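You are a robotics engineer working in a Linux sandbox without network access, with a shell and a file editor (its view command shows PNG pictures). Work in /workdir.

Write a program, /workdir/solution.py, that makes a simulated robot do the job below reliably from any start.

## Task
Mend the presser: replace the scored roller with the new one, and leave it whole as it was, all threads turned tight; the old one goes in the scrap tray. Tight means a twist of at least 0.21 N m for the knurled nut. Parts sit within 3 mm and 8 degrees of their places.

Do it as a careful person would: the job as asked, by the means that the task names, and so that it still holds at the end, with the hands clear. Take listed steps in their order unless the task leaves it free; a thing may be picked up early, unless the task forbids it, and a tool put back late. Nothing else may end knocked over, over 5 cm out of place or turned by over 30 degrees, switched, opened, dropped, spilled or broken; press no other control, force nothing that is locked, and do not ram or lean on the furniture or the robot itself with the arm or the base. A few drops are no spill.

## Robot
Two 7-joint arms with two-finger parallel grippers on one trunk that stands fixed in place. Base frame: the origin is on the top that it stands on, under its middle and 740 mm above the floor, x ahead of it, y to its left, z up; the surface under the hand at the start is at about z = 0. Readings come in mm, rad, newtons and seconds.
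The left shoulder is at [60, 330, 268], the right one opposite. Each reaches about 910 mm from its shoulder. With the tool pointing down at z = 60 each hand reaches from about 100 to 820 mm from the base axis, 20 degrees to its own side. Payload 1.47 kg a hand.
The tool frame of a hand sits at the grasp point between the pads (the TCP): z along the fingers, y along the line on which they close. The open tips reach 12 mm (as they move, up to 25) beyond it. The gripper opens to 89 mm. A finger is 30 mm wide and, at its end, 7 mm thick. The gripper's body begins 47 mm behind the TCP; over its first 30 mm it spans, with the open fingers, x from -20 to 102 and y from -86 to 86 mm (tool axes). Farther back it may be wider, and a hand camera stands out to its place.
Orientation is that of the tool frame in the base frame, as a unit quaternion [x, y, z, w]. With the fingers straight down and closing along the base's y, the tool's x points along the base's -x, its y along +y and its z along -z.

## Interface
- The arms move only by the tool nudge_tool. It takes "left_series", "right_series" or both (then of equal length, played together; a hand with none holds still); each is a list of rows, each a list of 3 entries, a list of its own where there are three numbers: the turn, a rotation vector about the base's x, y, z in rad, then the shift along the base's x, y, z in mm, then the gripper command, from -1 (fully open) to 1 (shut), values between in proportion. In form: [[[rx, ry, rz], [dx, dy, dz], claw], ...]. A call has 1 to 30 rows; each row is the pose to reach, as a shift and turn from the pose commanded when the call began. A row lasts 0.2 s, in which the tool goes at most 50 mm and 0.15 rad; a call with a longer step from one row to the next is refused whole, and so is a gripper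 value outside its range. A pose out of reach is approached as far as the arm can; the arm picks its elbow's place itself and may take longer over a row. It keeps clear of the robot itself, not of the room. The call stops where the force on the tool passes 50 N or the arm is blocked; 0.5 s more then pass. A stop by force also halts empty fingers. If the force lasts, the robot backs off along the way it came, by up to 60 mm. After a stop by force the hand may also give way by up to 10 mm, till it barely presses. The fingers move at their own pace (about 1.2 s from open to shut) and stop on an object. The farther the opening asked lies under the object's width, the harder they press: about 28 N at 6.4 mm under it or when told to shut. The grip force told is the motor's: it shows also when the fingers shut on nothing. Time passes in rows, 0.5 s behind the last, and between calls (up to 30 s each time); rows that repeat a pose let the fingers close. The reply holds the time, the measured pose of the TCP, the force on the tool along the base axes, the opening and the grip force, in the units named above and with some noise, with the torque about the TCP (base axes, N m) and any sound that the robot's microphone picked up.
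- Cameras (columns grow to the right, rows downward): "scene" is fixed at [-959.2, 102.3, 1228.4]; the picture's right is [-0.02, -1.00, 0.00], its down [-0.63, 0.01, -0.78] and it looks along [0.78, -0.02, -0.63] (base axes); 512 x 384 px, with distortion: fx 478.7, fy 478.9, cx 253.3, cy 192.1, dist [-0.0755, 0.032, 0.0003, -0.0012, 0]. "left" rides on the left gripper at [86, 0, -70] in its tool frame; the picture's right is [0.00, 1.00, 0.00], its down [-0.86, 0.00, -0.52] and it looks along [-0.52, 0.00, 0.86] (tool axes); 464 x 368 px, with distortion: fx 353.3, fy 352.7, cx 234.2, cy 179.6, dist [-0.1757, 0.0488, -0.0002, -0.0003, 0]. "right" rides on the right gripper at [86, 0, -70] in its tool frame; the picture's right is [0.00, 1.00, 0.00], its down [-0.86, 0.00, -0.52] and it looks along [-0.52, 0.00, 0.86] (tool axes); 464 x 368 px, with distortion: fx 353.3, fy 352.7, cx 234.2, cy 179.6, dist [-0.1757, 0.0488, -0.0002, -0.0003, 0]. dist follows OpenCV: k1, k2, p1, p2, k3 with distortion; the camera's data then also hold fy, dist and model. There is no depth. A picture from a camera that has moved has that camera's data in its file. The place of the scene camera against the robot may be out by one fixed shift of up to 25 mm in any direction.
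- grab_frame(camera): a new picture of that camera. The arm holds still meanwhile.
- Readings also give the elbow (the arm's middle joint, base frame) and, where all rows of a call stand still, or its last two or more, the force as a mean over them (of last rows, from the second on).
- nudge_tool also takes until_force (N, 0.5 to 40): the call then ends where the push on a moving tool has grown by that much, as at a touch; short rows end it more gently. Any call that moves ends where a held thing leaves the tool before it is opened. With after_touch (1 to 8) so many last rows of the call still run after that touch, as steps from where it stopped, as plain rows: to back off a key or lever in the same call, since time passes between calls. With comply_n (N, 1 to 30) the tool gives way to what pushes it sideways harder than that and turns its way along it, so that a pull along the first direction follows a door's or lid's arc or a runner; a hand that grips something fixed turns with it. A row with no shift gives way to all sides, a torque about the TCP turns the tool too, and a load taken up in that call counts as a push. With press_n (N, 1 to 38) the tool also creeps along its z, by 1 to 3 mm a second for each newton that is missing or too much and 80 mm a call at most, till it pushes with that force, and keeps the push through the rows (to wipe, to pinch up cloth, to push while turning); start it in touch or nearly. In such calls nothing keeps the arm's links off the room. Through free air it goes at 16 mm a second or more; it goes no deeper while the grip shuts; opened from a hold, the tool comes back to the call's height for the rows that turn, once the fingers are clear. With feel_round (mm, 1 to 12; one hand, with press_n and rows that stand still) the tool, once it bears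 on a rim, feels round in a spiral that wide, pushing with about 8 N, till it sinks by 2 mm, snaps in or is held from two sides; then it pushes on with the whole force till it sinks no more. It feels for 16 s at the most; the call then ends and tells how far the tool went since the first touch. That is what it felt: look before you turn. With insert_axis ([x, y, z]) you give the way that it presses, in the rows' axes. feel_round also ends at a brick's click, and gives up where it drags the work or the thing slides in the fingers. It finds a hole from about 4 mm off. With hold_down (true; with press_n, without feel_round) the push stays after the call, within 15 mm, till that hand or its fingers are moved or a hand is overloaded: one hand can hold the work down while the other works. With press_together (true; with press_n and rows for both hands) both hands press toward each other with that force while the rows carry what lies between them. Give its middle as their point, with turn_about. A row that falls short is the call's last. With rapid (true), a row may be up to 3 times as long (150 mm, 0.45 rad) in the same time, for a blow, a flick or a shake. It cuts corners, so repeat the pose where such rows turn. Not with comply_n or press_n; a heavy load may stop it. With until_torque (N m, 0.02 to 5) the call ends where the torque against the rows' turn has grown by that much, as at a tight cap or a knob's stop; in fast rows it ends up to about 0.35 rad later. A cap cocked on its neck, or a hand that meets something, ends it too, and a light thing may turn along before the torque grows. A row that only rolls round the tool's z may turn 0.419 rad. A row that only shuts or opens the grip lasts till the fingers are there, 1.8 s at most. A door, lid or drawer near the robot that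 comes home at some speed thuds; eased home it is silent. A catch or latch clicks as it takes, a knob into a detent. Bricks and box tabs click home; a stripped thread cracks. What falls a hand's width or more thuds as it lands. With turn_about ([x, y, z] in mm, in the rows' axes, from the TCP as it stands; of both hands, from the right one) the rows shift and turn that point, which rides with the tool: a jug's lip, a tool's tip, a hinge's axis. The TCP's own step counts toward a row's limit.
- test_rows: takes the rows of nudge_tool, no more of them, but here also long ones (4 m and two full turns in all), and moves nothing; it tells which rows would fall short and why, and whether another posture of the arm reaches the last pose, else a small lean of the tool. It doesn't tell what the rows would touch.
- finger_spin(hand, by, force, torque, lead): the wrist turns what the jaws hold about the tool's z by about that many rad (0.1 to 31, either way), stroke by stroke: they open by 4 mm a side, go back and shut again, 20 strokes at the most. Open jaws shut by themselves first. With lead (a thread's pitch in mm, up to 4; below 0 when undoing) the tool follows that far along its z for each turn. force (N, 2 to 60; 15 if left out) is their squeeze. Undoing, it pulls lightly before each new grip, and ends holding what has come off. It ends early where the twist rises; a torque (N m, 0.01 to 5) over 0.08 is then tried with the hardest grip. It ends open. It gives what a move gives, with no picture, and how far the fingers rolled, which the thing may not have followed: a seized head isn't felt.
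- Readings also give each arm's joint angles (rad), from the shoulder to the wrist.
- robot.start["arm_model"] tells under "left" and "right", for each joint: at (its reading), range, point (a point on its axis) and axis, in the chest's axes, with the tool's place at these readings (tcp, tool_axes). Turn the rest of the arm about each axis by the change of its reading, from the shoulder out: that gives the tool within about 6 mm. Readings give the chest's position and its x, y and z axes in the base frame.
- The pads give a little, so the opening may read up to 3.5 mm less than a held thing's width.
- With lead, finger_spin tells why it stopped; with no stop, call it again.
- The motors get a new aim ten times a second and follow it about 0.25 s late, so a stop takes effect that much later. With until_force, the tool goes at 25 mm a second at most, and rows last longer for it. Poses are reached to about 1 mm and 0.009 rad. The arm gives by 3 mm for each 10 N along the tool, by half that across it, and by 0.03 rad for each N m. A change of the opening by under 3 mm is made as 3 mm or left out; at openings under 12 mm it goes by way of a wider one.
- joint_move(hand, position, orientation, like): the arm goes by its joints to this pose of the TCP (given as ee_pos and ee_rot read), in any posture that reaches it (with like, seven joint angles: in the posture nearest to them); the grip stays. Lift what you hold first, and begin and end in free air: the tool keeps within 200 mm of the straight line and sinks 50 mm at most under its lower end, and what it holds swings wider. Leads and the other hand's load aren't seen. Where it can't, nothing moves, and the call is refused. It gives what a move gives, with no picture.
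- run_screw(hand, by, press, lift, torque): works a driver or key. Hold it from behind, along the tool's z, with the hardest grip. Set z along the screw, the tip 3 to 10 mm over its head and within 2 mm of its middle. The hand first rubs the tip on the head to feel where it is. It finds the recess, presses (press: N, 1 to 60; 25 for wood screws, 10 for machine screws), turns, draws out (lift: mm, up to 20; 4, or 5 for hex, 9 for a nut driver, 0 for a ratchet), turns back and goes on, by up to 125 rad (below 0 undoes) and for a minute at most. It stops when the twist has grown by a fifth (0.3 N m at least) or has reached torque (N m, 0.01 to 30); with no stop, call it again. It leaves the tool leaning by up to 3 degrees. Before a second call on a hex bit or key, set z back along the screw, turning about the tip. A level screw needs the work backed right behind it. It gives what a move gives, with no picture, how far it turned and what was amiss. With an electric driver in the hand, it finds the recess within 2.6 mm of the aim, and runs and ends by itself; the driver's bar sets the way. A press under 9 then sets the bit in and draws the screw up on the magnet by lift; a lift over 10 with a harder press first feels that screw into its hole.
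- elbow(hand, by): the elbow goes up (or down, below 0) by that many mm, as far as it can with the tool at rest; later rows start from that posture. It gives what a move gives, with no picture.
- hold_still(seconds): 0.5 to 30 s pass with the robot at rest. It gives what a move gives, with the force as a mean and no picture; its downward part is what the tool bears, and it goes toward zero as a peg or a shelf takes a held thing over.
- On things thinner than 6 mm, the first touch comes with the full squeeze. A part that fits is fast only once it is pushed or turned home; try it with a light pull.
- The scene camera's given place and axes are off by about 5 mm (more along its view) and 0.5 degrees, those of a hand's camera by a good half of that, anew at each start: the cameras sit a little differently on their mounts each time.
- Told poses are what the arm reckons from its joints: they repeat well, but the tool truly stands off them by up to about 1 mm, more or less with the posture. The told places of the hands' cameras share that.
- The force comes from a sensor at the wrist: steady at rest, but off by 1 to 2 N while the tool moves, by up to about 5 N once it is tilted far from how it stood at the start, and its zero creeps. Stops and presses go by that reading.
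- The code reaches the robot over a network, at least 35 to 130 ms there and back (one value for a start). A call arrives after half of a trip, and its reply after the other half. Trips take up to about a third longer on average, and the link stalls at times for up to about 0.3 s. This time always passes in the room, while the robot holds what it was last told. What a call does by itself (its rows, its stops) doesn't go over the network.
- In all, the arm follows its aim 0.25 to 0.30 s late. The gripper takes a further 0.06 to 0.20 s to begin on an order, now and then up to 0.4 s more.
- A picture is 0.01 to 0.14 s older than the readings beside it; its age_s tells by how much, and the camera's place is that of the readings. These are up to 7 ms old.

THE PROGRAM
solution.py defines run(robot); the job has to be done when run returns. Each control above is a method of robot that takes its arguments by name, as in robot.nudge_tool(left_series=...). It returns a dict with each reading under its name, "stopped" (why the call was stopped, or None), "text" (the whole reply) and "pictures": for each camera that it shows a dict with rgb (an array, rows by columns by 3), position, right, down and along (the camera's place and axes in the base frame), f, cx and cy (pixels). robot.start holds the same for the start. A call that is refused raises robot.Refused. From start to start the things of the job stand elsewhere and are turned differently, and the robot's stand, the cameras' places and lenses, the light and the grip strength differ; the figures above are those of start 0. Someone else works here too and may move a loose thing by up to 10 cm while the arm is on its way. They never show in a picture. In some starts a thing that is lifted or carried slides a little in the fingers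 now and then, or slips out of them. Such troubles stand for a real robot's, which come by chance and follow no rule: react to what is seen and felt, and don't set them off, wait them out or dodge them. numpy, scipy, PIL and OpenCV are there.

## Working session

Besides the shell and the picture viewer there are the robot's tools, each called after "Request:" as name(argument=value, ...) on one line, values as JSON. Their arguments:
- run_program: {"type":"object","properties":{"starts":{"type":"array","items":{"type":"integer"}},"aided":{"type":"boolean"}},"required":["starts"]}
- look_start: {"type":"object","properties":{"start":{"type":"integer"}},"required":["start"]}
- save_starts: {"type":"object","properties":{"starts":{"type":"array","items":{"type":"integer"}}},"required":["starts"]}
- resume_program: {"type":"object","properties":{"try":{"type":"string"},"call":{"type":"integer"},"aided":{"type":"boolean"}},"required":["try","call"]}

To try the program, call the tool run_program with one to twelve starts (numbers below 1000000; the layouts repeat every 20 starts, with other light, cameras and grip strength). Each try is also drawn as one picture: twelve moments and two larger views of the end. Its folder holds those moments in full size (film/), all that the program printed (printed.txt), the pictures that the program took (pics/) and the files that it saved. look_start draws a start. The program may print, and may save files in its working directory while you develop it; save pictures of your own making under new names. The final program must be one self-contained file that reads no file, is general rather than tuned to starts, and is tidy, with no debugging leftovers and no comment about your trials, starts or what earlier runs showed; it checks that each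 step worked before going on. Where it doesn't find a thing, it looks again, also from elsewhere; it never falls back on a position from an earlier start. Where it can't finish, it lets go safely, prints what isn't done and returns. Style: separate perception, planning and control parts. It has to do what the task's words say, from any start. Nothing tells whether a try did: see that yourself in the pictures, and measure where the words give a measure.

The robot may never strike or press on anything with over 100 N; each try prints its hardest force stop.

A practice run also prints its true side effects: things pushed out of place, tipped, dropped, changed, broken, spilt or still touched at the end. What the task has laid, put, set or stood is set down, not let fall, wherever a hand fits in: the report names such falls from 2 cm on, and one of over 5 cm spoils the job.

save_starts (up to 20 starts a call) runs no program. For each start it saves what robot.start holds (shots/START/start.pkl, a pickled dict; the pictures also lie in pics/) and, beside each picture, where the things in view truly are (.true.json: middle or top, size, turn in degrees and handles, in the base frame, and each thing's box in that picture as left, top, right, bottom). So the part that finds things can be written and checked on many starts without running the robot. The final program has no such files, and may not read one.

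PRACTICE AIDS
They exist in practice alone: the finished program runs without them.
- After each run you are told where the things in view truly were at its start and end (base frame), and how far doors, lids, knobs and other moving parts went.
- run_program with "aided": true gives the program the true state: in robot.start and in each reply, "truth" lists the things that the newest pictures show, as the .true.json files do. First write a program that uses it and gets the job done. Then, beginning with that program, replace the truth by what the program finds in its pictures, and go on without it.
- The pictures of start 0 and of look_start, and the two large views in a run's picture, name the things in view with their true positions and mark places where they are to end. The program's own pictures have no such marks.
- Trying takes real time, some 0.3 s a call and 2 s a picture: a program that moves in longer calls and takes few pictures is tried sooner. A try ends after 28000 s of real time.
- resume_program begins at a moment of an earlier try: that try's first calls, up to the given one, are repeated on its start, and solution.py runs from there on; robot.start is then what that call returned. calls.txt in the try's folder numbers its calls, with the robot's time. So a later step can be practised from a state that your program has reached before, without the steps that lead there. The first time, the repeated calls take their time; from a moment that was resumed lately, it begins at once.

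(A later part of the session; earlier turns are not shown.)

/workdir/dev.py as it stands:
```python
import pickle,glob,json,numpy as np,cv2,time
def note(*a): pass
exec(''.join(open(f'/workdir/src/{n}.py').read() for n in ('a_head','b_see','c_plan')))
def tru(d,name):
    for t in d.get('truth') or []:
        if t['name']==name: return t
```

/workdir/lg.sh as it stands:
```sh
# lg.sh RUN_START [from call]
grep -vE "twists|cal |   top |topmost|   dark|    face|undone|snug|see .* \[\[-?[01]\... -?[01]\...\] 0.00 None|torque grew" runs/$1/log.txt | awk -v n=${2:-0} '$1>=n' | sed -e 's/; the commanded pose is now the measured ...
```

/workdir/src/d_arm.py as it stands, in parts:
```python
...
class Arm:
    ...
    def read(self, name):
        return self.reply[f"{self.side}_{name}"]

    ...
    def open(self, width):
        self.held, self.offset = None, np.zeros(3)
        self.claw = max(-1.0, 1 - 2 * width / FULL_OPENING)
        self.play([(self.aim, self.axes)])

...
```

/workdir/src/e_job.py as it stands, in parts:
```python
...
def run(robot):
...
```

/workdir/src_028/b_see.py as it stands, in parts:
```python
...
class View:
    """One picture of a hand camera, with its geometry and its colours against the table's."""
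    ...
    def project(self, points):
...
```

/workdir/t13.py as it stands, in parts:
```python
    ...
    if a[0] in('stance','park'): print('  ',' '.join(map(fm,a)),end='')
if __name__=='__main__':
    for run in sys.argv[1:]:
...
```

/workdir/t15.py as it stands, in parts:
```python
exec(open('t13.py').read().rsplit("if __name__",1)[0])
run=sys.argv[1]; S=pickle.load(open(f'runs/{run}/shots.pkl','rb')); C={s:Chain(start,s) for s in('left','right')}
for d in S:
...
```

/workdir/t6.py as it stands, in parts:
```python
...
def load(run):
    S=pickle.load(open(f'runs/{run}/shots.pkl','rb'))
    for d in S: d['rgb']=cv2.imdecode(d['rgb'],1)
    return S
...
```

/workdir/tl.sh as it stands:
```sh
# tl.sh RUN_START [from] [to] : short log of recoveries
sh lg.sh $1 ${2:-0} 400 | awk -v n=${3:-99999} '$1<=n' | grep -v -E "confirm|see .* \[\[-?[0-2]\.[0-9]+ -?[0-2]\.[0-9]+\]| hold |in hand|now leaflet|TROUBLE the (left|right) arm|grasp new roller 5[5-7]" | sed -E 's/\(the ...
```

Request:
run_program(starts=[63,1,3,7,8,10,12,19,53,55,46,50], aided=true)

```text
start 63: the program ran to its end; ended at 1519 s after 859 calls; force stops 0; side effects: none; picture: runs/029_start63/film.png
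truly, at the start (base frame, mm): roller middle [39.0, -100.0, 35.0], turned 76.0 degrees; retaining washer middle [188.0, 10.0, 131.0], turned -135.0 degrees; knurled nut middle [188.0, 10.0, 144.0], turned -135.0 degrees; scored roller middle [188.0, 10.0, 91.0], turned -135.0 degrees; scrap top [249.0, 219.0, 4.0], turned -143.0 degrees; leaflet middle [589.0, 151.0, 133.0], turned -155.0 degrees; scrap tray middle [249.0, 219.0, 20.0], turned -143.0 degrees
truly, at the end (base frame, mm): roller middle [188.0, 10.0, 91.0], turned 98.0 degrees; retaining washer middle [188.0, 9.0, 131.0], turned -65.0 degrees; knurled nut middle [188.0, 10.0, 144.0], turned 59.0 degrees; scored roller middle [247.0, 218.0, 39.0], turned 153.0 degrees
Trouble: the retaining washer slipped from the hand.
Trouble: the retaining washer slipped from the hand.
Trouble: the retaining washer slipped from the hand.
Trouble: the knurled nut slipped from the hand.
Trouble: the knurled nut slipped from the hand.
Trouble: the knurled nut could not be picked up.
Trouble: the knurled nut could not be picked up.
The nut is tightened with 0.39 N m.

start 1: the program ran to its end; ended at 853 s after 467 calls; force stops 0; side effects: none; picture: runs/029_start1/film.png
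truly, at the start (base frame, mm): roller middle [116.0, -169.0, 35.0], turned -19.0 degrees; retaining washer middle [188.0, 10.0, 131.0], turned -135.0 degrees; knurled nut middle [188.0, 10.0, 144.0], turned -135.0 degrees; scored roller middle [188.0, 10.0, 91.0], turned -135.0 degrees; scrap top [309.0, 215.0, 4.0], turned -119.0 degrees; leaflet middle [521.0, 99.0, 133.0], turned -136.0 degrees; scrap tray middle [309.0, 215.0, 20.0], turned -119.0 degrees
truly, at the end (base frame, mm): roller middle [188.0, 10.0, 91.0], turned -109.0 degrees; retaining washer middle [188.0, 10.0, 131.0], turned -115.0 degrees; knurled nut middle [188.0, 10.0, 144.0], turned -83.0 degrees; scored roller middle [307.0, 215.0, 39.0], turned -127.0 degrees; scrap top [309.0, 215.0, 4.0], turned -119.0 degrees
The nut is tightened with 0.39 N m.

start 3: the program ran to its end; ended at 751 s after 425 calls; force stops 0; side effects: none; picture: runs/029_start3/film.png
truly, at the start (base frame, mm): roller middle [39.0, -100.0, 35.0], turned 76.0 degrees; retaining washer middle [188.0, 10.0, 131.0], turned -135.0 degrees; knurled nut middle [188.0, 10.0, 144.0], turned -135.0 degrees; scored roller middle [188.0, 10.0, 91.0], turned -135.0 degrees; scrap top [249.0, 219.0, 4.0], turned -143.0 degrees; scrap tray middle [249.0, 219.0, 20.0], turned -143.0 degrees; leaflet middle [589.0, 151.0, 133.0], turned -155.0 degrees
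truly, at the end (base frame, mm): roller middle [188.0, 9.0, 91.0], turned 97.0 degrees; retaining washer middle [188.0, 11.0, 131.0], turned -145.0 degrees; knurled nut middle [188.0, 10.0, 144.0], turned -10.0 degrees; scored roller middle [247.0, 219.0, 39.0], turned 157.0 degrees; scrap top [249.0, 219.0, 4.0], turned -143.0 degrees
The nut is tightened with 0.45 N m.

start 7: the program ran to its end; ended at 1589 s after 1017 calls; force stops 0; side effects: none; picture: runs/029_start7/film.png
truly, at the start (base frame, mm): roller middle [58.0, -144.0, 35.0], turned 129.0 degrees; retaining washer middle [188.0, 10.0, 131.0], turned -135.0 degrees; knurled nut middle [188.0, 10.0, 144.0], turned -135.0 degrees; scored roller middle [188.0, 10.0, 91.0], turned -135.0 degrees; scrap top [354.0, 105.0, 4.0], turned -95.0 degrees; scrap tray middle [354.0, 105.0, 20.0], turned -95.0 degrees; leaflet middle [642.0, 58.0, 133.0], turned -135.0 degrees
truly, at the end (base frame, mm): roller middle [188.0, 9.0, 91.0], turned -175.0 degrees; retaining washer middle [188.0, 9.0, 131.0], turned -180.0 degrees; knurled nut middle [188.0, 10.0, 144.0], turned -98.0 degrees; scored roller middle [355.0, 107.0, 39.0], turned -120.0 degrees; scrap top [354.0, 105.0, 4.0], turned -95.0 degrees
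Trouble: the new roller could not be taken from straight above.
Trouble: the new roller could not be taken from straight above.
Trouble: the new roller could not be taken from straight above.
Trouble: the new roller could not be taken from straight above.
Trouble: the new roller slipped from the hand.
The nut is tightened with 0.41 N m.

start 8: the program ran to its end; ended at 737 s after 408 calls; force stops 0; side effects: none; picture: runs/029_start8/film.png
truly, at the start (base frame, mm): roller middle [93.0, -66.0, 35.0], turned 67.0 degrees; retaining washer middle [188.0, 10.0, 131.0], turned -135.0 degrees; knurled nut middle [188.0, 10.0, 144.0], turned -135.0 degrees; scored roller middle [188.0, 10.0, 91.0], turned -135.0 degrees; scrap top [410.0, 145.0, 4.0], turned -110.0 degrees; scrap tray middle [410.0, 145.0, 20.0], turned -110.0 degrees; leaflet middle [624.0, 33.0, 133.0], turned -141.0 degrees
truly, at the end (base frame, mm): roller middle [188.0, 10.0, 91.0], turned 83.0 degrees; retaining washer middle [189.0, 10.0, 131.0], turned -115.0 degrees; knurled nut middle [188.0, 10.0, 144.0], turned 25.0 degrees; scored roller middle [408.0, 145.0, 39.0], turned -85.0 degrees; scrap top [410.0, 145.0, 4.0], turned -110.0 degrees
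The nut is tightened with 0.38 N m.

start 10: the program ran to its end; ended at 748 s after 395 calls; force stops 0; side effects: none; picture: runs/029_start10/film.png
truly, at the start (base frame, mm): roller middle [109.0, -88.0, 35.0], turned -164.0 degrees; retaining washer middle [188.0, 10.0, 131.0], turned -135.0 degrees; knurled nut middle [188.0, 10.0, 144.0], turned -135.0 degrees; scored roller middle [188.0, 10.0, 91.0], turned -135.0 degrees; scrap top [267.0, 135.0, 4.0], turned -139.0 degrees; leaflet middle [556.0, 86.0, 133.0], turned -142.0 degrees; scrap tray middle [267.0, 135.0, 20.0], turned -139.0 degrees
truly, at the end (base frame, mm): roller middle [189.0, 10.0, 91.0], turned -150.0 degrees; retaining washer middle [188.0, 10.0, 131.0], turned -176.0 degrees; knurled nut middle [188.0, 10.0, 144.0], turned -96.0 degrees; scored roller middle [268.0, 131.0, 39.0], turned -89.0 degrees; scrap top [267.0, 135.0, 4.0], turned -139.0 degrees
The nut is tightened with 0.37 N m.

start 12: the program ran to its end; ended at 686 s after 365 calls; force stops 0; side effects: none; picture: runs/029_start12/film.png
truly, at the start (base frame, mm): roller middle [177.0, -65.0, 35.0], turned 35.0 degrees; retaining washer middle [176.0, 190.0, 131.0], turned -90.0 degrees; knurled nut middle [176.0, 190.0, 144.0], turned -90.0 degrees; scored roller middle [176.0, 190.0, 91.0], turned -90.0 degrees; scrap top [256.0, 486.0, 4.0], turned -65.0 degrees; leaflet middle [486.0, 501.0, 133.0], turned -89.0 degrees; scrap tray middle [256.0, 486.0, 20.0], turned -65.0 degrees
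truly, at the end (base frame, mm): roller middle [176.0, 190.0, 91.0], turned 55.0 degrees; retaining washer middle [177.0, 190.0, 131.0], turned -100.0 degrees; knurled nut middle [176.0, 190.0, 144.0], turned 10.0 degrees; scored roller middle [256.0, 486.0, 39.0], turned 4.0 degrees; scrap top [256.0, 486.0, 4.0], turned -65.0 degrees; scrap tray middle [256.0, 486.0, 20.0], turned -65.0 degrees
The nut is tightened with 0.45 N m.

start 19: the program ran to its end; ended at 747 s after 415 calls; force stops 0; side effects: none; picture: runs/029_start19/film.png
truly, at the start (base frame, mm): roller middle [179.0, -3.0, 35.0], turned -157.0 degrees; retaining washer middle [176.0, 140.0, 131.0], turned -90.0 degrees; knurled nut middle [176.0, 140.0, 144.0], turned -90.0 degrees; scored roller middle [176.0, 140.0, 91.0], turned -90.0 degrees; scrap top [259.0, 400.0, 4.0], turned -104.0 degrees; leaflet middle [488.0, 408.0, 133.0], turned -91.0 degrees; scrap tray middle [259.0, 400.0, 20.0], turned -104.0 degrees
truly, at the end (base frame, mm): roller middle [176.0, 140.0, 91.0], turned -147.0 degrees; retaining washer middle [176.0, 140.0, 131.0], turned -90.0 degrees; knurled nut middle [176.0, 140.0, 144.0], turned 169.0 degrees; scored roller middle [255.0, 400.0, 39.0], turned 26.0 degrees; scrap top [259.0, 400.0, 4.0], turned -104.0 degrees; scrap tray middle [259.0, 400.0, 20.0], turned -104.0 degrees; leaflet middle [488.0, 408.0, 133.0], turned -91.0 degrees
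The nut is tightened with 0.52 N m.

start 53: the program ran to its end; ended at 742 s after 396 calls; force stops 0; side effects: none; picture: runs/029_start53/film.png
truly, at the start (base frame, mm): roller middle [151.0, 34.0, 35.0], turned -78.0 degrees; retaining washer middle [330.0, 151.0, 131.0], turned -135.0 degrees; knurled nut middle [330.0, 151.0, 144.0], turned -135.0 degrees; scored roller middle [330.0, 151.0, 91.0], turned -135.0 degrees; scrap top [433.0, 312.0, 4.0], turned -102.0 degrees; scrap tray middle [433.0, 312.0, 20.0], turned -102.0 degrees; leaflet middle [744.0, 223.0, 133.0], turned -123.0 degrees
truly, at the end (base frame, mm): roller middle [329.0, 151.0, 91.0], turned -93.0 degrees; retaining washer middle [329.0, 151.0, 131.0], turned -136.0 degrees; knurled nut middle [330.0, 151.0, 144.0], turned -104.0 degrees; scored roller middle [433.0, 314.0, 39.0], turned -120.0 degrees; spindle grease tin middle [193.0, -504.0, 33.0], turned -121.0 degrees
The nut is tightened with 0.41 N m.

start 55: the program ran to its end; ended at 767 s after 433 calls; force stops 0; side effects: none; picture: runs/029_start55/film.png
truly, at the start (base frame, mm): roller middle [116.0, 19.0, 35.0], turned -136.0 degrees; retaining washer middle [330.0, 151.0, 131.0], turned -135.0 degrees; knurled nut middle [330.0, 151.0, 144.0], turned -135.0 degrees; scored roller middle [330.0, 151.0, 91.0], turned -135.0 degrees; scrap top [418.0, 287.0, 4.0], turned -111.0 degrees; scrap tray middle [418.0, 287.0, 20.0], turned -111.0 degrees; leaflet middle [763.0, 174.0, 133.0], turned -139.0 degrees
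truly, at the end (base frame, mm): roller middle [329.0, 152.0, 91.0], turned -85.0 degrees; retaining washer middle [330.0, 151.0, 131.0], turned -136.0 degrees; knurled nut middle [330.0, 151.0, 144.0], turned -99.0 degrees; scored roller middle [416.0, 289.0, 39.0], turned -124.0 degrees; scrap top [418.0, 287.0, 4.0], turned -111.0 degrees; spindle grease tin middle [193.0, -504.0, 33.0], turned -121.0 degrees
Trouble: the knurled nut slipped from the hand.
The nut is tightened with 0.39 N m.

start 46: the program ran to its end; ended at 800 s after 446 calls; force stops 0; side effects: none; picture: runs/029_start46/film.png
truly, at the start (base frame, mm): roller middle [103.0, -132.0, 35.0], turned -146.0 degrees; retaining washer middle [188.0, 10.0, 131.0], turned -135.0 degrees; knurled nut middle [188.0, 10.0, 144.0], turned -135.0 degrees; scored roller middle [188.0, 10.0, 91.0], turned -135.0 degrees; scrap top [323.0, 117.0, 4.0], turned -166.0 degrees; leaflet middle [574.0, 40.0, 133.0], turned -135.0 degrees; scrap tray middle [323.0, 117.0, 20.0], turned -166.0 degrees
truly, at the end (base frame, mm): roller middle [188.0, 10.0, 91.0], turned 166.0 degrees; retaining washer middle [188.0, 10.0, 131.0], turned -84.0 degrees; knurled nut middle [188.0, 10.0, 144.0], turned -96.0 degrees; scored roller middle [323.0, 114.0, 39.0], turned -110.0 degrees; scrap top [323.0, 117.0, 4.0], turned -166.0 degrees
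The nut is tightened with 0.37 N m.

start 50: the program ran to its end; ended at 757 s after 396 calls; force stops 0; side effects: none; picture: runs/029_start50/film.png
truly, at the start (base frame, mm): roller middle [109.0, -88.0, 35.0], turned -164.0 degrees; retaining washer middle [188.0, 10.0, 131.0], turned -135.0 degrees; knurled nut middle [188.0, 10.0, 144.0], turned -135.0 degrees; scored roller middle [188.0, 10.0, 91.0], turned -135.0 degrees; scrap top [267.0, 135.0, 4.0], turned -139.0 degrees; leaflet middle [556.0, 86.0, 133.0], turned -142.0 degrees; scrap tray middle [267.0, 135.0, 20.0], turned -139.0 degrees
truly, at the end (base frame, mm): roller middle [188.0, 9.0, 91.0], turned -149.0 degrees; retaining washer middle [188.0, 9.0, 131.0], turned -179.0 degrees; knurled nut middle [188.0, 10.0, 144.0], turned -97.0 degrees; scored roller middle [268.0, 134.0, 39.0], turned -89.0 degrees; scrap top [267.0, 135.0, 4.0], turned -139.0 degrees
The nut is tightened with 0.36 N m.
```

```bash
cd /workdir && sh tl.sh 029_start63 | cut -c1-190 | grep -v "in hand" | head -150
```

```text
0 0s STEP finding the presser, the tray and the NR
22 29s search NR 0.33 [[103 326] 0.00 1.49]
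22 29s search NR 0.46 [[63 -106] 0.00 2.83]
26 37s closer NR 1.00 [[42 -97] 0.00 None]
27 41s   > elbow right None [right: row 1] [136 -51 419] 88 
27 41s   elbow right [0.24 -1.15 0.53 2.22 0.51 1.60 0.03] [1.21 -0.83 0.17 2.25 -0.10 1.44 0.68] [0.64 -0.48 -0.11]
102 108s STEP taking off the nut
162 275s park nut [277 100] 1.05 0.00 30 3.15
163 275s way nut [187 10 184] [277 100] [198 198 198 198 163 128]
167 284s down nut True 1.86
173 293s     now nut [278 100 9.00] tilt 0
173 293s STEP taking off the washer
183 305s park washer [397 -169] -0.52 0.00 29 5.08
184 305s way washer [187 10 183] [397 -169] [197 197 197 197 218 218 218 218 183 148]
184 305s   gently 2 10
185 307s   ! width 43 -> 0.00 washer [272 -31 198]
185 307s   > right row 5 (right hand): the held thing left the tool [] [272 -31 198] 0.00 
185 307s TROUBLE the washer slipped from the hand
192 317s     now washer [325 75 4.00] tilt 0
197 321s search washer 1.00 [[325 77] 0.00 None]
197 321s STEP putting the scored roller in the scrap tray
201 327s stance scored roller right -1.57 0.00 0.00 13 0.00 [250 221] 16
213 352s way scored roller [187 10 229] [247 218] [243 243 243 243 243 208 173 138 130 130 125]
216 359s   ! width 53 -> 51 scored roller [247 217 67]
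217 361s down scored roller True 4.20
221 365s stance scored roller right -1.57 0.00 0.00 13 0.00 [247 218] 16
225 369s     now scored roller [247 218 39] tilt 0
225 369s STEP fitting the NR
232 380s stance NR left 0.00 0.00 0.00 -16 0.00 [42 -97] 16
233 382s   gently 3 30
239 394s see NR [[-3.34 -2.77] 0.00 None]
252 412s way NR [39 -101 54] [187 9.74] [84 114 145 180 180 193 228 228 228 228]
257 425s roller 66 [0.30 -0.28] [188 9.40 104]
264 432s     now roller [188 10 91] tilt 0
264 432s STEP refitting the washer
268 436s   > elbow left None [left: row 1] [187 10 235] 80 
268 436s   elbow left [0.30 -0.62 0.76 2.42 0.43 1.23 -0.04] [0.87 -0.45 0.28 2.44 0.13 1.15 0.23] [-0.21 0.78 0.30]
269 436s stance washer left -2.09 0.00 0.00 -14 0.00 [325 77] 16
287 463s   ! width 43 -> 21 washer [324 74 42]
287 463s   > left row 2 (left hand): the held thing left the tool [] [324 74 42] 21 
287 463s TROUBLE the washer slipped from the hand
299 482s search washer 1.00 [[324 74] 0.00 None]
300 482s stance washer left -2.09 0.00 0.00 -14 0.00 [324 74] 16
301 485s   gently 12 19
323 516s way washer [323 73 41] [187 9.74] [70 98 127 162 197 197 197 197]
324 518s   ! width 43 -> 10 washer [298 57 161]
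324 518s   > left row 5 (left hand): the held thing left the tool [] [298 57 161] 10 
324 518s TROUBLE the washer slipped from the hand
331 531s     now washer [326 70 4.00] tilt 0
336 535s search washer 1.00 [[325 70] 0.00 None]
337 535s stance washer left -2.09 0.00 0.00 -13 0.00 [325 70] 16
338 539s   gently 9 19
358 568s way washer [324 69 41] [187 9.74] [70 98 127 162 197 197 197 197]
366 580s washer 126 [0.19 -0.60]
372 588s     now washer [188 9.00 131] tilt 0
372 588s STEP refitting and tightening the nut
376 590s stance nut left -0.26 0.00 0.00 -21 0.00 [278 100] 16
395 614s way nut [277 99 44] [187 9.74] [70 97 124 124 124 139 139 157 157 191 203 203 203 203 203 203 203 203 203]
396 616s   ! width 31 -> 0.00 nut [275 94 124]
396 616s   > left row 4 (left hand): the held thing left the tool [] [275 94 124] 0.00 
396 616s TROUBLE the nut slipped from the hand
403 627s     now nut [311 99 15] tilt 90
408 632s search nut 0.63 [[308 98] 0.00 -0.01]
409 632s stance nut left -2.40 -0.30 0.00 -56 23 [308 98] 16
425 659s   grasp nut 32
427 660s park nut [7.92 160] -1.57 1.15 73 127
428 660s way nut [308 98 47] [7.92 160] [78 110 141 141 157 192 194 194 194 159 128 128 105 74 64 64]
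429 664s   ! width 32 -> 0.00 nut [286 89 142]
429 664s   > left row 4 (left hand): the held thing left the tool [] [286 89 142] 0.00 
429 664s TROUBLE the nut slipped from the hand
433 671s   > elbow left None [left: row 1] [286 89 235] 54 
433 671s   elbow left [1.99 -0.97 -0.81 2.54 -0.87 1.42 -1.57] [1.35 -0.65 -0.38 2.59 -0.46 1.09 -1.93] [0.20 0.00 0.10]
442 684s search nut 0.42 [[376 85] 0.00 -3.04]
446 691s search nut 0.59 [[359 90] 0.00 0.04]
450 698s closer nut 1.00 [[369 86] 0.00 None]
451 698s stance nut left -2.09 -0.30 0.00 75 15 [369 86] 16
452 701s   gently 22 22
456 718s     now nut [368 86 9.00] tilt 180
460 723s     now nut [366 83 9.00] tilt 180
460 723s see nut None
463 726s stance nut left -2.36 -0.45 15 99 15 [367 85] 16
464 728s   gently 9 9
469 745s see nut None
476 755s search nut 1.00 [[365 83] 0.00 None]
484 761s stance nut right 1.57 -0.30 15 46 57 [365 83] 16
485 763s   gently 14 28
500 801s see nut None
503 804s stance nut right 2.09 -0.17 0.00 32 0.00 [363 85] 16
504 806s   gently 8 9
518 829s see nut None
521 833s stance nut right 1.57 -0.30 0.00 87 0.00 [363 83] 16
522 834s   gently 10 10
534 858s see nut None
537 861s stance nut right 2.09 -0.30 0.00 101 0.00 [363 85] 16
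538 862s   gently 6 10
551 884s see nut None
553 888s TROUBLE the nut could not be picked up
559 898s stance nut right 2.62 -0.30 0.00 114 0.00 [361 83] 16
560 900s   gently 4 25
569 920s see nut None
575 932s stance nut left -1.83 -0.30 15 143 5.07 [363 82] 16
576 933s   gently 13 27
587 964s   touched [362 81 43] [362 80 31]
590 967s stance nut left -2.62 -0.17 0.00 144 0.00 [362 80] 16
591 969s   gently 8 11
597 980s see nut [[3.08 2.85] 0.00 None]
605 991s see nut None
608 996s   > elbow left None [left: row 1] [362 84 234] 54 
608 996s   elbow left [1.77 -0.64 -0.89 2.39 -0.67 1.14 -2.08] [0.97 -0.39 -0.23 2.43 -0.22 0.96 -2.44] [-0.30 0.43 -0.10]
612 1005s stance nut right 1.57 -0.30 0.00 157 19 [362 83] 16
613 1006s   gently 14 28
628 1043s see nut None
631 1046s stance nut right 2.09 -0.30 15 200 0.00 [363 85] 16
632 1048s   gently 5 9
645 1070s see nut None
657 1082s stance nut left -1.57 -0.30 15 244 0.00 [362 83] 16
658 1084s   gently 12 25
663 1105s see nut [[3.74 -0.82] 0.00 None]
671 1115s see nut None
673 1118s TROUBLE the nut could not be picked up
675 1124s   gently 5 16
680 1133s stance nut left -2.09 -0.17 0.00 244 0.00 [365 82] 16
681 1135s   gently 5 19
694 1160s see nut None
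697 1163s stance nut left -2.62 -0.17 0.00 248 0.00 [365 82] 16
698 1165s   gently 9 9
710 1188s see nut None
716 1200s stance nut right 1.57 -0.30 15 226 62 [363 83] 16
717 1201s   gently 14 28
732 1240s see nut None
735 1243s stance nut right 1.57 -0.17 0.00 259 0.00 [363 85] 16
736 1244s   gently 8 8
753 1273s park nut [307 70] 1.05 -0.17 33 13
754 1273s way nut [362 85 45] [307 70] [79 113 146 180 214 247 281 281 263 228 193]
754 1273s   gently 8 11
759 1294s down nut True -0.30
763 1298s stance nut right 0.79 0.00 0.00 -35 0.00 [307 69] 16
768 1303s     now nut [310 66 9.00] tilt 180
782 1322s way nut [309 66 44] [187 10] [74 104 139 167 202 202 202 202 202]
791 1333s nut 143 [0.36 0.01]
792 1339s turned 142 [0.15 0.07] [0.00 -0.70 3.40] [-0.03 0.07 0.04]
851 1507s tight 0.39 0.01 11
856 1512s     now nut [188 10 144] tilt 180
```

```bash
cd /workdir && sh tl.sh 029_start7 | cut -c1-170 | grep -v "in hand" | sed -n 18,75p
```

```text
193 348s STEP putting the scored roller in the scrap tray
200 357s stance scored roller left 0.00 0.00 0.00 2.72 0.00 [355 104] 16
204 364s   gently 1 9
212 382s way scored roller [188 9.80 229] [355 107] [243 243 243 243 208 173 138 130]
213 385s   ! width 53 -> 52 scored roller [355 107 130]
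216 391s down scored roller True 3.90
220 395s stance scored roller left 0.00 0.00 0.00 2.84 0.00 [355 107] 16
224 399s     now scored roller [355 107 39] tilt 0
224 399s STEP fitting the NR
228 405s   > elbow left None [left: row 1] [188 9.70 235] 80 
228 405s   elbow left [0.34 -0.59 0.72 2.42 0.41 1.22 -0.01] [0.61 -0.49 0.50 2.43 0.26 1.17 0.12] [0.14 -0.10 0.16]
244 414s stance NR right -0.79 -0.45 0.00 21 2.22 [60 -146] 16
262 440s park NR [368 -260] 0.52 -0.45 46 9.17
263 440s way NR [58 -144 58] [368 -260] [85 112 147 147 169 169 169 169 147 147 147 147 147 147 131 96 89]
267 450s down NR True 1.20
271 455s stance NR right 0.52 -0.30 0.00 -8.41 5.54 [368 -260] 16
276 462s     now roller [369 -261 35] tilt 0
289 480s park NR [368 -260] 0.52 -0.30 27 2.27
290 480s way NR [368 -261 57] [368 -260] [88 88]
294 486s down NR True -0.20
298 491s stance NR right 0.52 -0.30 0.00 -8.41 5.54 [368 -260] 16
316 515s park NR [368 -260] 0.52 -0.30 27 2.25
317 515s way NR [368 -260 57] [368 -260] [88 88]
321 522s down NR True 0.00
325 527s stance NR right 0.52 -0.30 0.00 -8.41 5.54 [368 -260] 16
343 551s park NR [368 -260] 0.52 -0.30 27 2.22
344 551s way NR [368 -260 57] [368 -260] [88 88]
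348 558s down NR True 0.20
352 563s stance NR right 0.52 -0.30 0.00 -8.41 5.54 [368 -260] 16
370 587s park NR [368 -260] 0.52 -0.30 27 2.25
371 587s way NR [368 -261 57] [368 -260] [88 88]
375 594s down NR True -0.10
378 598s TROUBLE the NR could not be taken from straight above
380 604s   gently 1 14
386 610s stance NR right 0.52 -0.30 0.00 -8.41 5.54 [368 -260] 16
387 612s   gently 1 14
406 640s park NR [368 -260] 0.52 -0.30 27 2.09
407 640s way NR [368 -260 57] [368 -260] [88 88]
411 647s down NR True -0.30
415 651s stance NR right 0.52 -0.30 0.00 -8.41 5.54 [368 -260] 16
433 676s park NR [368 -260] 0.52 -0.30 27 2.27
434 676s way NR [368 -260 57] [368 -260] [88 88]
438 682s down NR True 0.00
442 687s stance NR right 0.52 -0.30 0.00 -8.41 5.54 [368 -260] 16
460 711s park NR [368 -260] 0.52 -0.30 27 2.30
461 711s way NR [368 -260 57] [368 -260] [88 88]
465 718s down NR True 0.10
469 723s stance NR right 0.52 -0.30 0.00 -8.41 5.54 [367 -260] 16
487 747s park NR [368 -260] 0.52 -0.30 27 2.30
488 747s way NR [368 -260 57] [368 -260] [88 88]
492 754s down NR True 0.20
496 759s stance NR right 0.52 -0.30 0.00 -8.41 5.54 [368 -260] 16
514 783s park NR [368 -260] 0.52 -0.30 27 2.24
515 783s way NR [368 -260 57] [368 -260] [88 88]
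519 790s down NR True 0.00
522 795s TROUBLE the NR could not be taken from straight above
524 800s   gently 1 14
530 807s stance NR right 0.52 -0.30 0.00 -8.41 5.54 [368 -260] 16
```

```bash
cd /workdir && cat sh.py | head -30; python sh.py runs/029_start63 446 530 5 0.7
```

```text
import sys,pickle,cv2,numpy as np
# sh.py RUN first last [cols scale]
S=pickle.load(open(f'runs/{sys.argv[1]}/shots.pkl','rb')); a,b=int(sys.argv[2]),int(sys.argv[3]); cols=int(sys.argv[4]) if len(sys.argv)>4 else 5; sc=float(sys.argv[5]) if len(sys.argv)>5 else .7
T=[]
for d in S:
    if a<=d['n']<=b:
        im=cv2.resize(cv2.imdecode(d['rgb'],1)[...,::-1],None,fx=sc,fy=sc,interpolation=cv2.INTER_AREA)
        cv2.putText(im,f"{d['n']} {d['side'][0]} {d['fn']} z{d['pos'][2]:.0f}",(3,14),0,.45,(0,255,255),1); T.append(im)
while len(T)%cols: T.append(np.zeros_like(T[0]))
cv2.imwrite('pics/m.png',np.vstack([np.hstack(T[i:i+cols]) for i in range(0,len(T),cols)]))Traceback (most recent call last):
  File "/workdir/sh.py", line 3, in <module>
    S=pickle.load(open(f'runs/{sys.argv[1]}/shots.pkl','rb')); a,b=int(sys.argv[2]),int(sys.argv[3]); cols=int(sys.argv[4]) if len(sys.argv)>4 else 5; sc=float(sys.argv[5]) if len(sys.argv)>5 else .7
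                  ~~~~^^^^^^^^^^^^^^^^^^^^^^^^^^^^^^^^^^^^^^
FileNotFoundError: [Errno 2] No such file or directory: 'runs/runs/029_start63/shots.pkl'
```

View /workdir/pics/m.png

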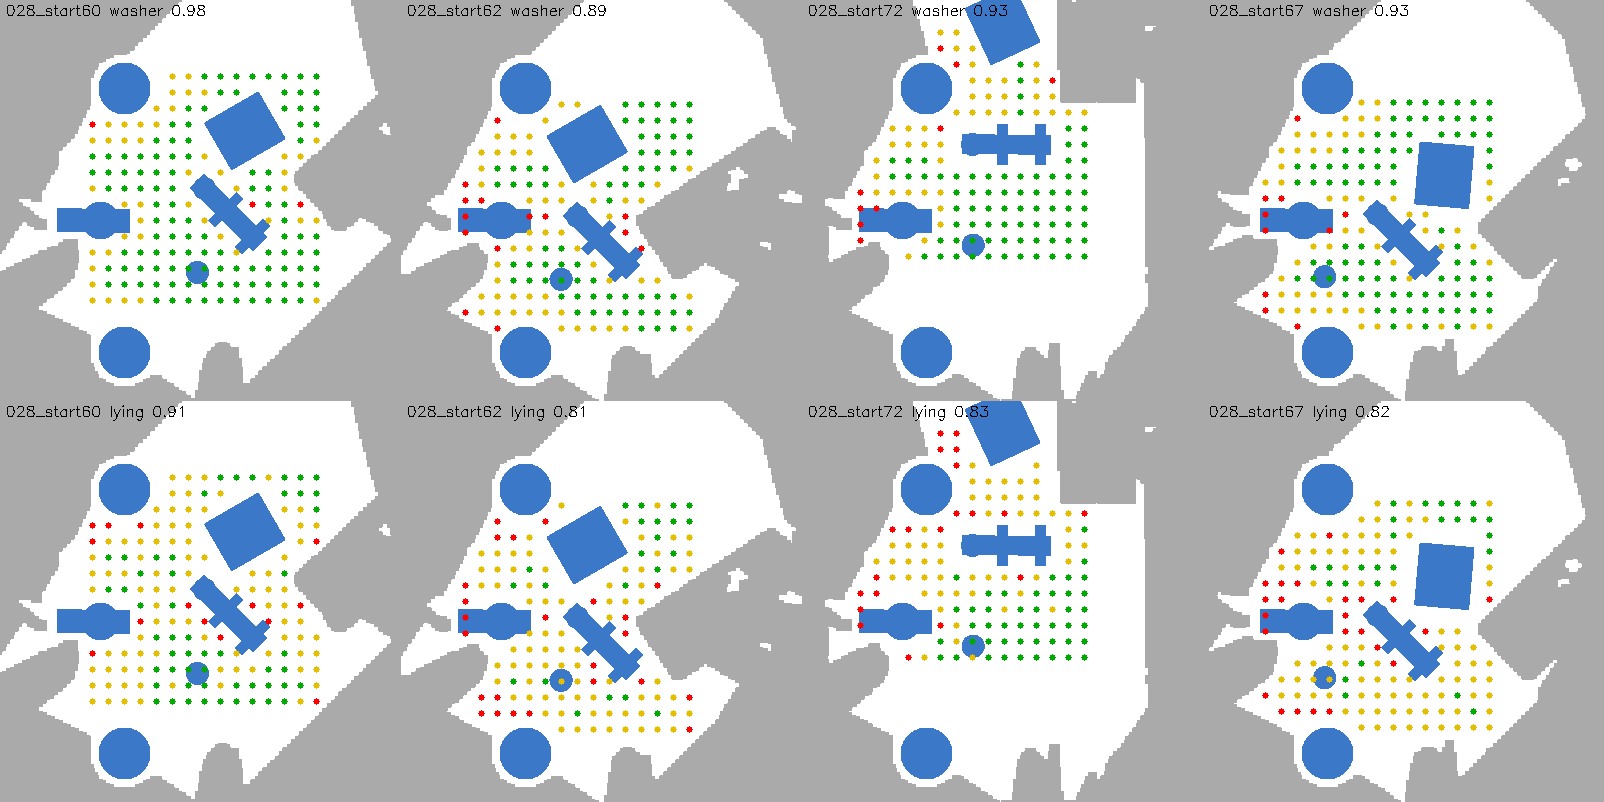

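```bash
cd /workdir && python sh.py 029_start63 446 505 4 0.8; grep -nE "^(45[0-9]|46[0-9]|47[0-9]|49[0-9]|500) " runs/029_start63/log.txt | cut -c1-150
```

```text
148:450 698s     face knurled nut [368.87 86.47] 0.00 1.05
149:450 698s closer knurled nut 1.00 [[369.03 86.70] 0.00 None]
150:451 698s stance knurled nut left -2.09 -0.30 0.00 75.63 15.97 [369.03 86.70] 16
151:452 701s   gently 22 22
152:456 718s     now knurled nut [368.00 86.00 9.00] tilt 180 was [311.00 99.00 15.00]
153:456 718s     now leaflet [597.00 137.00 133.00] tilt 0 was [589.00 151.00 133.00]
154:456 718s     face knurled nut [367.03 84.70] 0.00 0.83
155:456 718s see knurled nut [[-1.43 -1.42] 0.00 None]
156:460 723s     now knurled nut [366.00 83.00 9.00] tilt 180 was [368.00 86.00 9.00]
157:460 723s     now leaflet [609.00 123.00 133.00] tilt 0 was [597.00 137.00 133.00]
158:460 723s     face knurled nut [364.59 82.28] 0.00 0.62
159:460 723s see knurled nut None
160:463 726s stance knurled nut left -2.36 -0.45 15 99.15 15.28 [367.59 85.28] 16
161:464 728s   gently 9 9
162:469 745s     face knurled nut [361.59 82.28] 0.00 0.65
163:469 745s see knurled nut None
164:476 755s     face knurled nut [366.05 83.56] 0.00 1.05
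165:476 755s search knurled nut 1.00 [[365.90 83.29] 0.00 None]
168:492 791s     face knurled nut [364.90 84.29] 0.00 0.96
169:492 791s see knurled nut [[-1.33 1.68] 0.00 None]
170:496 796s     face knurled nut [363.58 84.97] 0.00 0.83
171:496 796s see knurled nut [[-1.27 0.61] 0.00 None]
172:500 801s     face knurled nut [362.30 86.58] 0.00 0.58
173:500 801s see knurled nut None
```

View /workdir/pics/m.png

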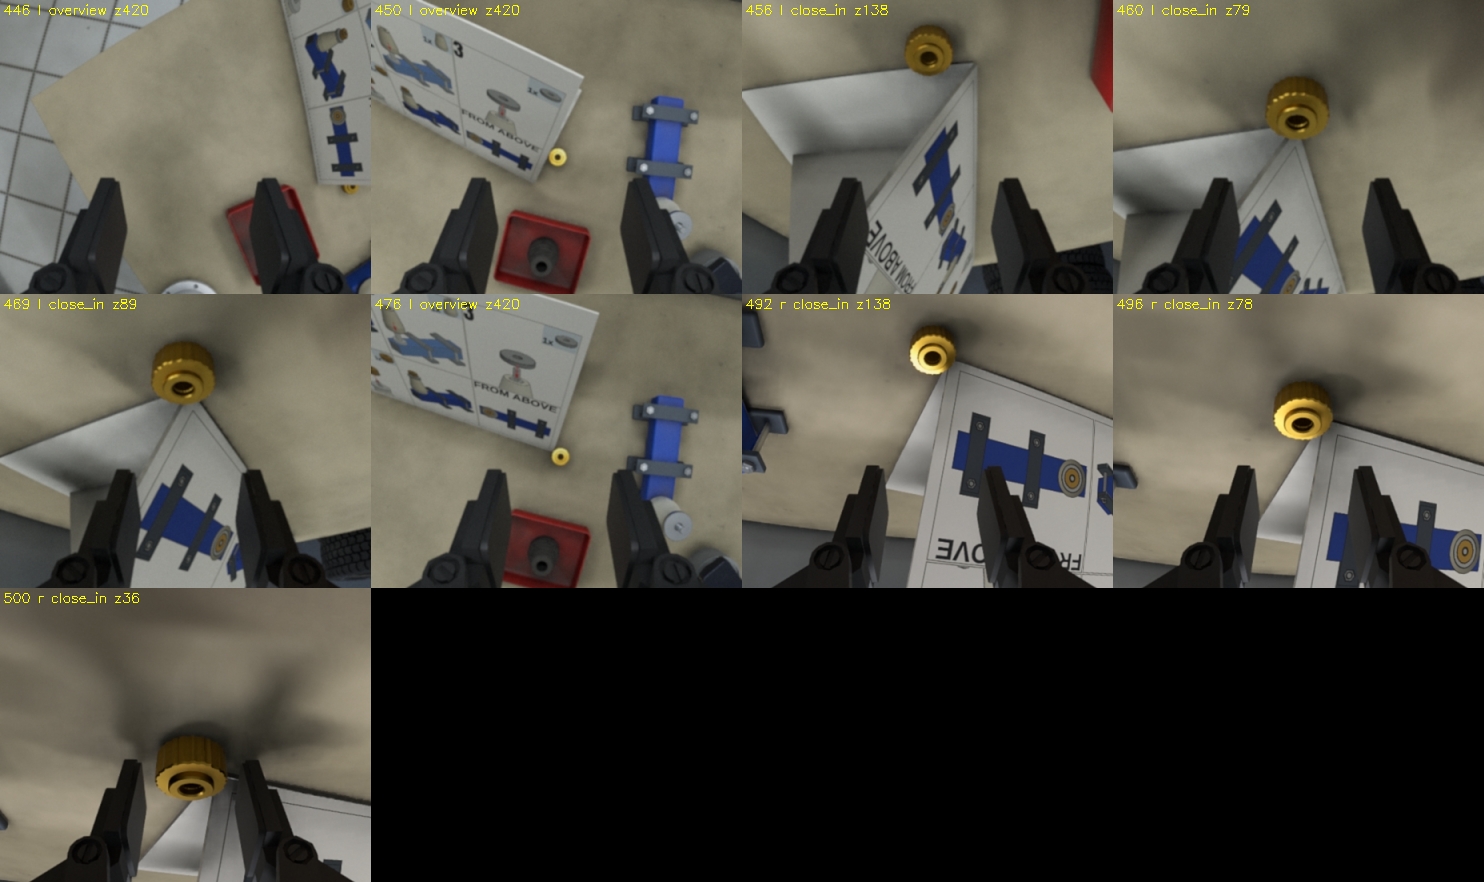

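```bash
cd /workdir && grep -lE "tilt 1[78][0-9]" runs/*/log.txt | while read f; do echo $f; grep -E "tilt 1[78][0-9]" $f | cut -c1-120 | head -2; done; echo; grep -hE "now (knurled|retaining).*tilt" runs/*/log.txt | awk '{for(i=1;i<=NF;i++) if($i=="tilt") print $4, int($(i+1)/10)*10}' | sort | uniq -c; echo; grep -h "slipped from" runs/*/printed.txt | sort | uniq -c; ls runs | wc -l; cat shots/*/pics/000_right.true.json 2>/dev/null | head -c 1500
```

```text
runs/018_start49/log.txt
184 328s     now retaining washer [123.00 7.00 4.00] tilt 180 was [179.00 -19.00 213.00]
runs/019_start49/log.txt
327 520s     now knurled nut [405.00 365.00 9.00] tilt 180 was [359.00 381.00 9.00]
357 562s     in hand knurled nut [-0.50 -0.60 18.50] tilt 179 w 31.70
runs/019_start59/log.txt
373 580s     in hand knurled nut [0.10 0.60 18.00] tilt 180 w 31.60
460 789s     now knurled nut [176.00 140.00 144.00] tilt 180 was [176.00 140.00 172.00]
runs/029_start63/log.txt
456 718s     now knurled nut [368.00 86.00 9.00] tilt 180 was [311.00 99.00 15.00]
460 723s     now knurled nut [366.00 83.00 9.00] tilt 180 was [368.00 86.00 9.00]

     81 knurled 0
      7 knurled 180
      1 knurled 90
     77 retaining 0
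      1 retaining 180

      7 Trouble: the knurled nut slipped from the hand.
     14 Trouble: the new roller slipped from the hand.
      9 Trouble: the retaining washer slipped from the hand.
      1 Trouble: the scored roller slipped from the hand.
92
{"time_s": 0.0, "things": [{"name": "roller", "centre": [239.0, -132.0, 35.0], "size": [58.0, 58.0, 70.0], "yaw": 88.0, "tilt": 0, "foot_top_z": [0.0, 70.0]}, {"name": "retaining washer", "centre": [259.0, 81.0, 131.0], "size": [44.0, 44.0, 8.0], "yaw": -135.0, "tilt": 0, "foot_top_z": [127.0, 135.0]}, {"name": "knurled nut", "centre": [259.0, 81.0, 144.0], "size": [32.0, 30.0, 18.0], "yaw": -135.0, "tilt": 0, "foot_top_z": [135.0, 153.0]}, {"name": "scored roller", "centre": [259.0, 81.0, 91.0], "size": [58.0, 58.0, 70.0], "yaw": -135.0, "tilt": 0, "foot_top_z": [56.0, 126.0]}, {"name": "scrap", "top": [363.0, 221.0, 4.0], "size": [144.0, 124.0], "yaw": -151.0}, {"name": "scrap tray", "centre": [363.0, 221.0, 20.0], "size": [150.0, 130.0, 40.0], "yaw": -151.0, "tilt": 0, "foot_top_z": [0.0, 40.0], "box": [387, -18, 479, 110]}, {"name": "leaflet", "centre": [688.0, 175.0, 133.0], "size": [420.0, 193.0, 265.0], "yaw": -137.0, "tilt": 0, "foot_top_z": [0.0, 265.0], "box": [260, 105, 463, 346]}]}{"time_s": 0.0, "things": [{"name": "roller", "centre": [116.0, -169.0, 35.0], "size": [58.0, 58.0, 70.0], "yaw": -19.0, "tilt": 0, "foot_top_z": [0.0, 70.0]}, {"name": "retaining washer", "centre": [188.0, 10.0, 131.0], "size": [44.0, 44.0, 8.0], "yaw": -135.0, "tilt": 0, "foot_top_z": [127.0, 135.0]}, {"name": "knurled nut", "centre": [188.0, 10.0, 144.0], "size": [32.0, 30.0, 18.0], "yaw": -135.0, "tilt": 0, "foot_top_z": [135.0, 153.0]}, {"name": "scored roller", "centre": [188.0, 10
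```

```bash
cd /workdir && grep -E "washer" runs/018_start49/log.txt | cut -c1-130 | head -20; grep -E "nut" runs/019_start59/log.txt | cut -c1-130 | sed -n 1,30p; python - <<'E'
import pickle,cv2,numpy as np,sys
exec(open('dev.py').read())
def crops(run,name,cond,z,half=30):
    T=[]
    for d in pickle.load(open(f'runs/{run}/shots.pkl','rb')):
        for t in d['truth'] or []:
            if t['name']==name and cond(t) and 'box' in t:
                l,tp,r,b=t['box']; 
                if l<0 or tp<0 or r>464 or b>368: continue
                im=cv2.imdecode(d['rgb'],1)[...,::-1]; c=((l+r)/2,(tp+b)/2); s=max(r-l,b-tp)*1.3
                M=np.array([[220/s,0,110-c[0]*220/s],[0,220/s,110-c[1]*220/s]]); o=cv2.warpAffine(np.ascontiguousarray(im),M,(220,220),flags=cv2.INTER_CUBIC)
                cv2.putText(o,f"{run[-2:]} {d['n']} z{d['pos'][2]:.0f} t{t['tilt']}",(3,14),0,.45,(0,255,255),1); T.append((s,o))
    return [o for s,o in sorted(T,key=lambda k:-k[0])]
rows=[crops('018_start49','retaining washer',lambda t:t['tilt']>170,8)[:6],crops('029_start63','retaining washer',lambda t:t['tilt']<10 and t['centre'][2]<10,8)[:6],crops('019_start59','knurled nut',lambda t:t['tilt']>170,8)[:6],crops('029_start63','knurled nut',lambda t:80<t['tilt']<100,8)[:6],crops('029_start63','knurled nut',lambda t:t['tilt']<10 and t['centre'][2]<10,8)[:6]]
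cv2.imwrite('pics/m.png',np.vstack([np.hstack(r+[np.zeros((220,220,3),np.uint8)]*(6-len(r))) for r in rows]))
E
```

```text
162 292s topmost retaining washer
162 292s STEP taking off the washer
165 294s topmost retaining washer
175 309s   ! width 43.60 -> 88.90 retaining washer [235.00 -399.80 449.90] 
176 309s     in hand retaining washer [-0.00 0.50 22.20] tilt 0 w 43.60
177 316s   ! width 88.90 -> 26.60 retaining washer [179.60 -19.70 90.10] 
177 316s TROUBLE the retaining washer left the left hand
184 328s     now retaining washer [123.00 7.00 4.00] tilt 180 was [179.00 -19.00 213.00]
93 99s STEP taking off the nut
96 104s topmost knurled nut
160 274s park knurled nut [316.10 -39.44] 0.00 15.27
161 279s   ! width 31.90 -> 0.00 knurled nut [316.20 -39.70 234.40]
161 279s TROUBLE the knurled nut slipped from the hand
171 294s search knurled nut [302.72 -80.30] 1.06
344 544s STEP refitting and tightening the nut
348 546s stance knurled nut right 0.00 0.00 0.64 [302.72 -80.30 28.00]
353 552s see knurled nut 1.03 [-1.00 2.00]
358 561s see knurled nut 0.84 [1.00 1.00]
362 566s see knurled nut 0.70 [-1.00 -1.00]
373 580s     in hand knurled nut [0.10 0.60 18.00] tilt 180 w 31.60
376 585s nut True 143.90 [0.30 -0.27]
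460 789s     now knurled nut [176.00 140.00 144.00] tilt 180 was [176.00 140.00 172.00]
```

View /workdir/pics/m.png

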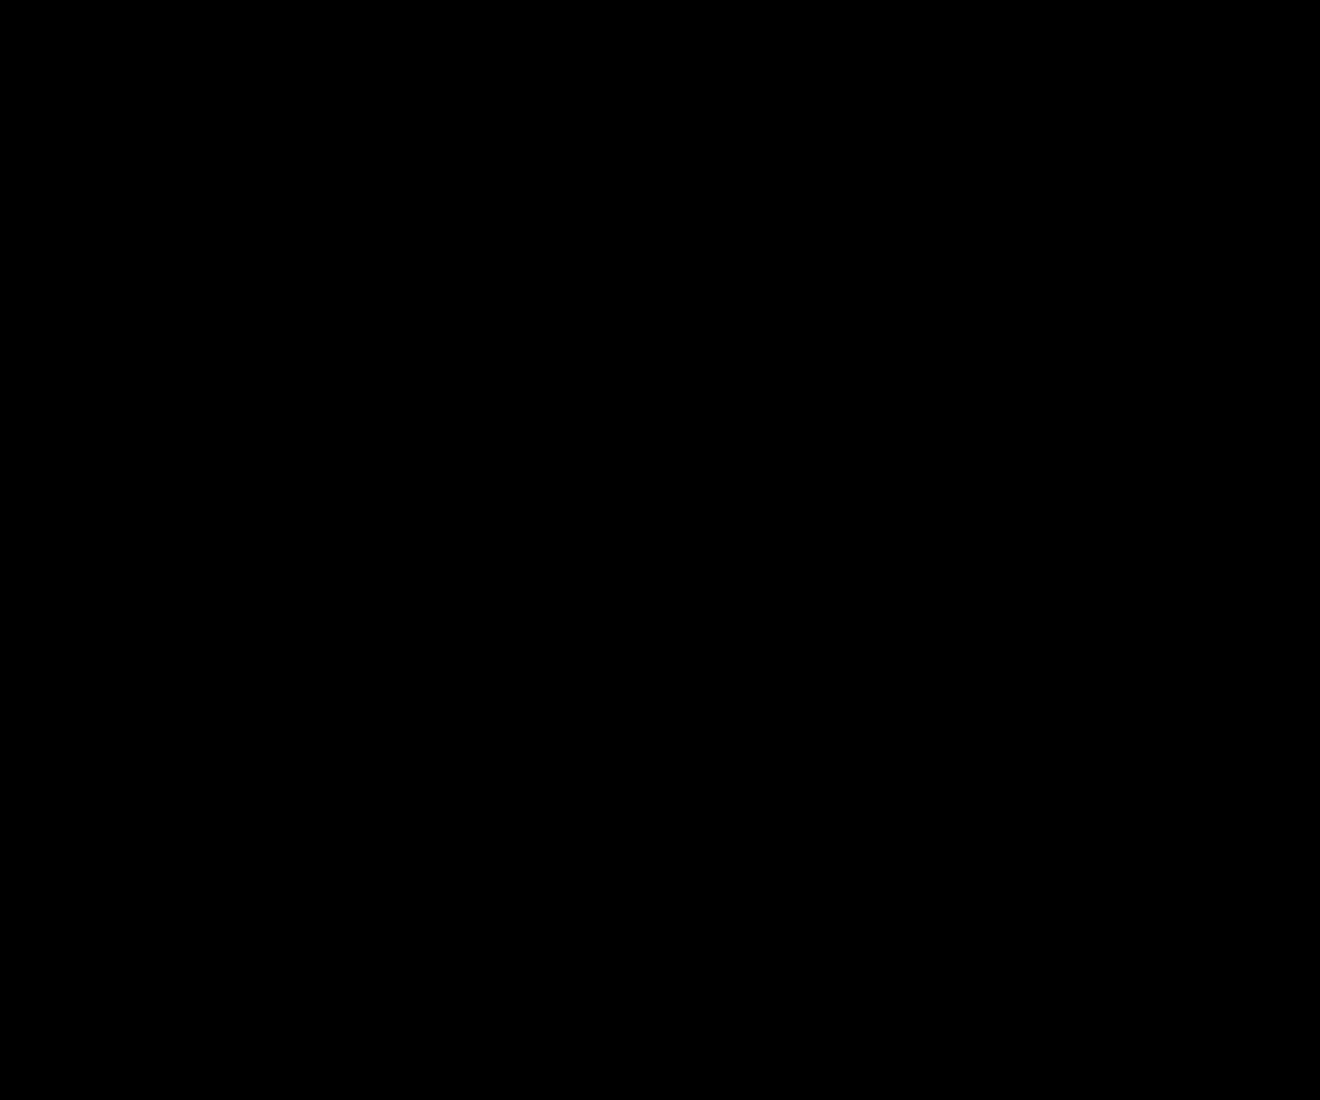

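```bash
cd /workdir && cat > crop.py <<'E'
import pickle,cv2,numpy as np,sys
exec(open('dev.py').read())
def shots(run):
    for d in pickle.load(open(f'runs/{run}/shots.pkl','rb')):
        d['rgb']=cv2.imdecode(d['rgb'],1); yield d
def crops(run,name,cond,size=220):
    T=[]
    for d in shots(run):
        for t in d.get('truth') or []:
            if t['name']==name and cond(t):
                v=View(d,d['mount'],d['tint']); P=np.array(t['centre']); c=v.project(P); s=max(t['size'])*1.5*353/np.linalg.norm(P-v.position)
                if not(0<c[0]<464 and 0<c[1]<368): continue
                M=np.array([[size/s,0,size/2-c[0]*size/s],[0,size/s,size/2-c[1]*size/s]]); o=cv2.warpAffine(np.ascontiguousarray(d['rgb'][...,::-1]),M,(size,size),flags=cv2.INTER_CUBIC)
                cv2.putText(o,f"{run[-2:]} {d['n']} z{d['pos'][2]:.0f} t{t['tilt']}",(3,14),0,.45,(0,255,255),1); T.append((s,o))
    return [o for s,o in sorted(T,key=lambda k:-k[0])]
def sheet(rows,n=6): cv2.imwrite('pics/m.png',np.vstack([np.hstack(r[:n]+[np.zeros((220,220,3),np.uint8)]*(n-len(r))) for r in rows]))
if __name__=='__main__':
    sheet([crops('018_start49','retaining washer',lambda t:t['tilt']>170),crops('029_start63','retaining washer',lambda t:t['tilt']<10 and t['centre'][2]<10),crops('019_start59','knurled nut',lambda t:t['tilt']>170),crops('029_start63','knurled nut',lambda t:80<t['tilt']<100),crops('029_start63','knurled nut',lambda t:t['tilt']<10 and t['centre'][2]<10)])
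E
python crop.py
```

```text
(no output)
```

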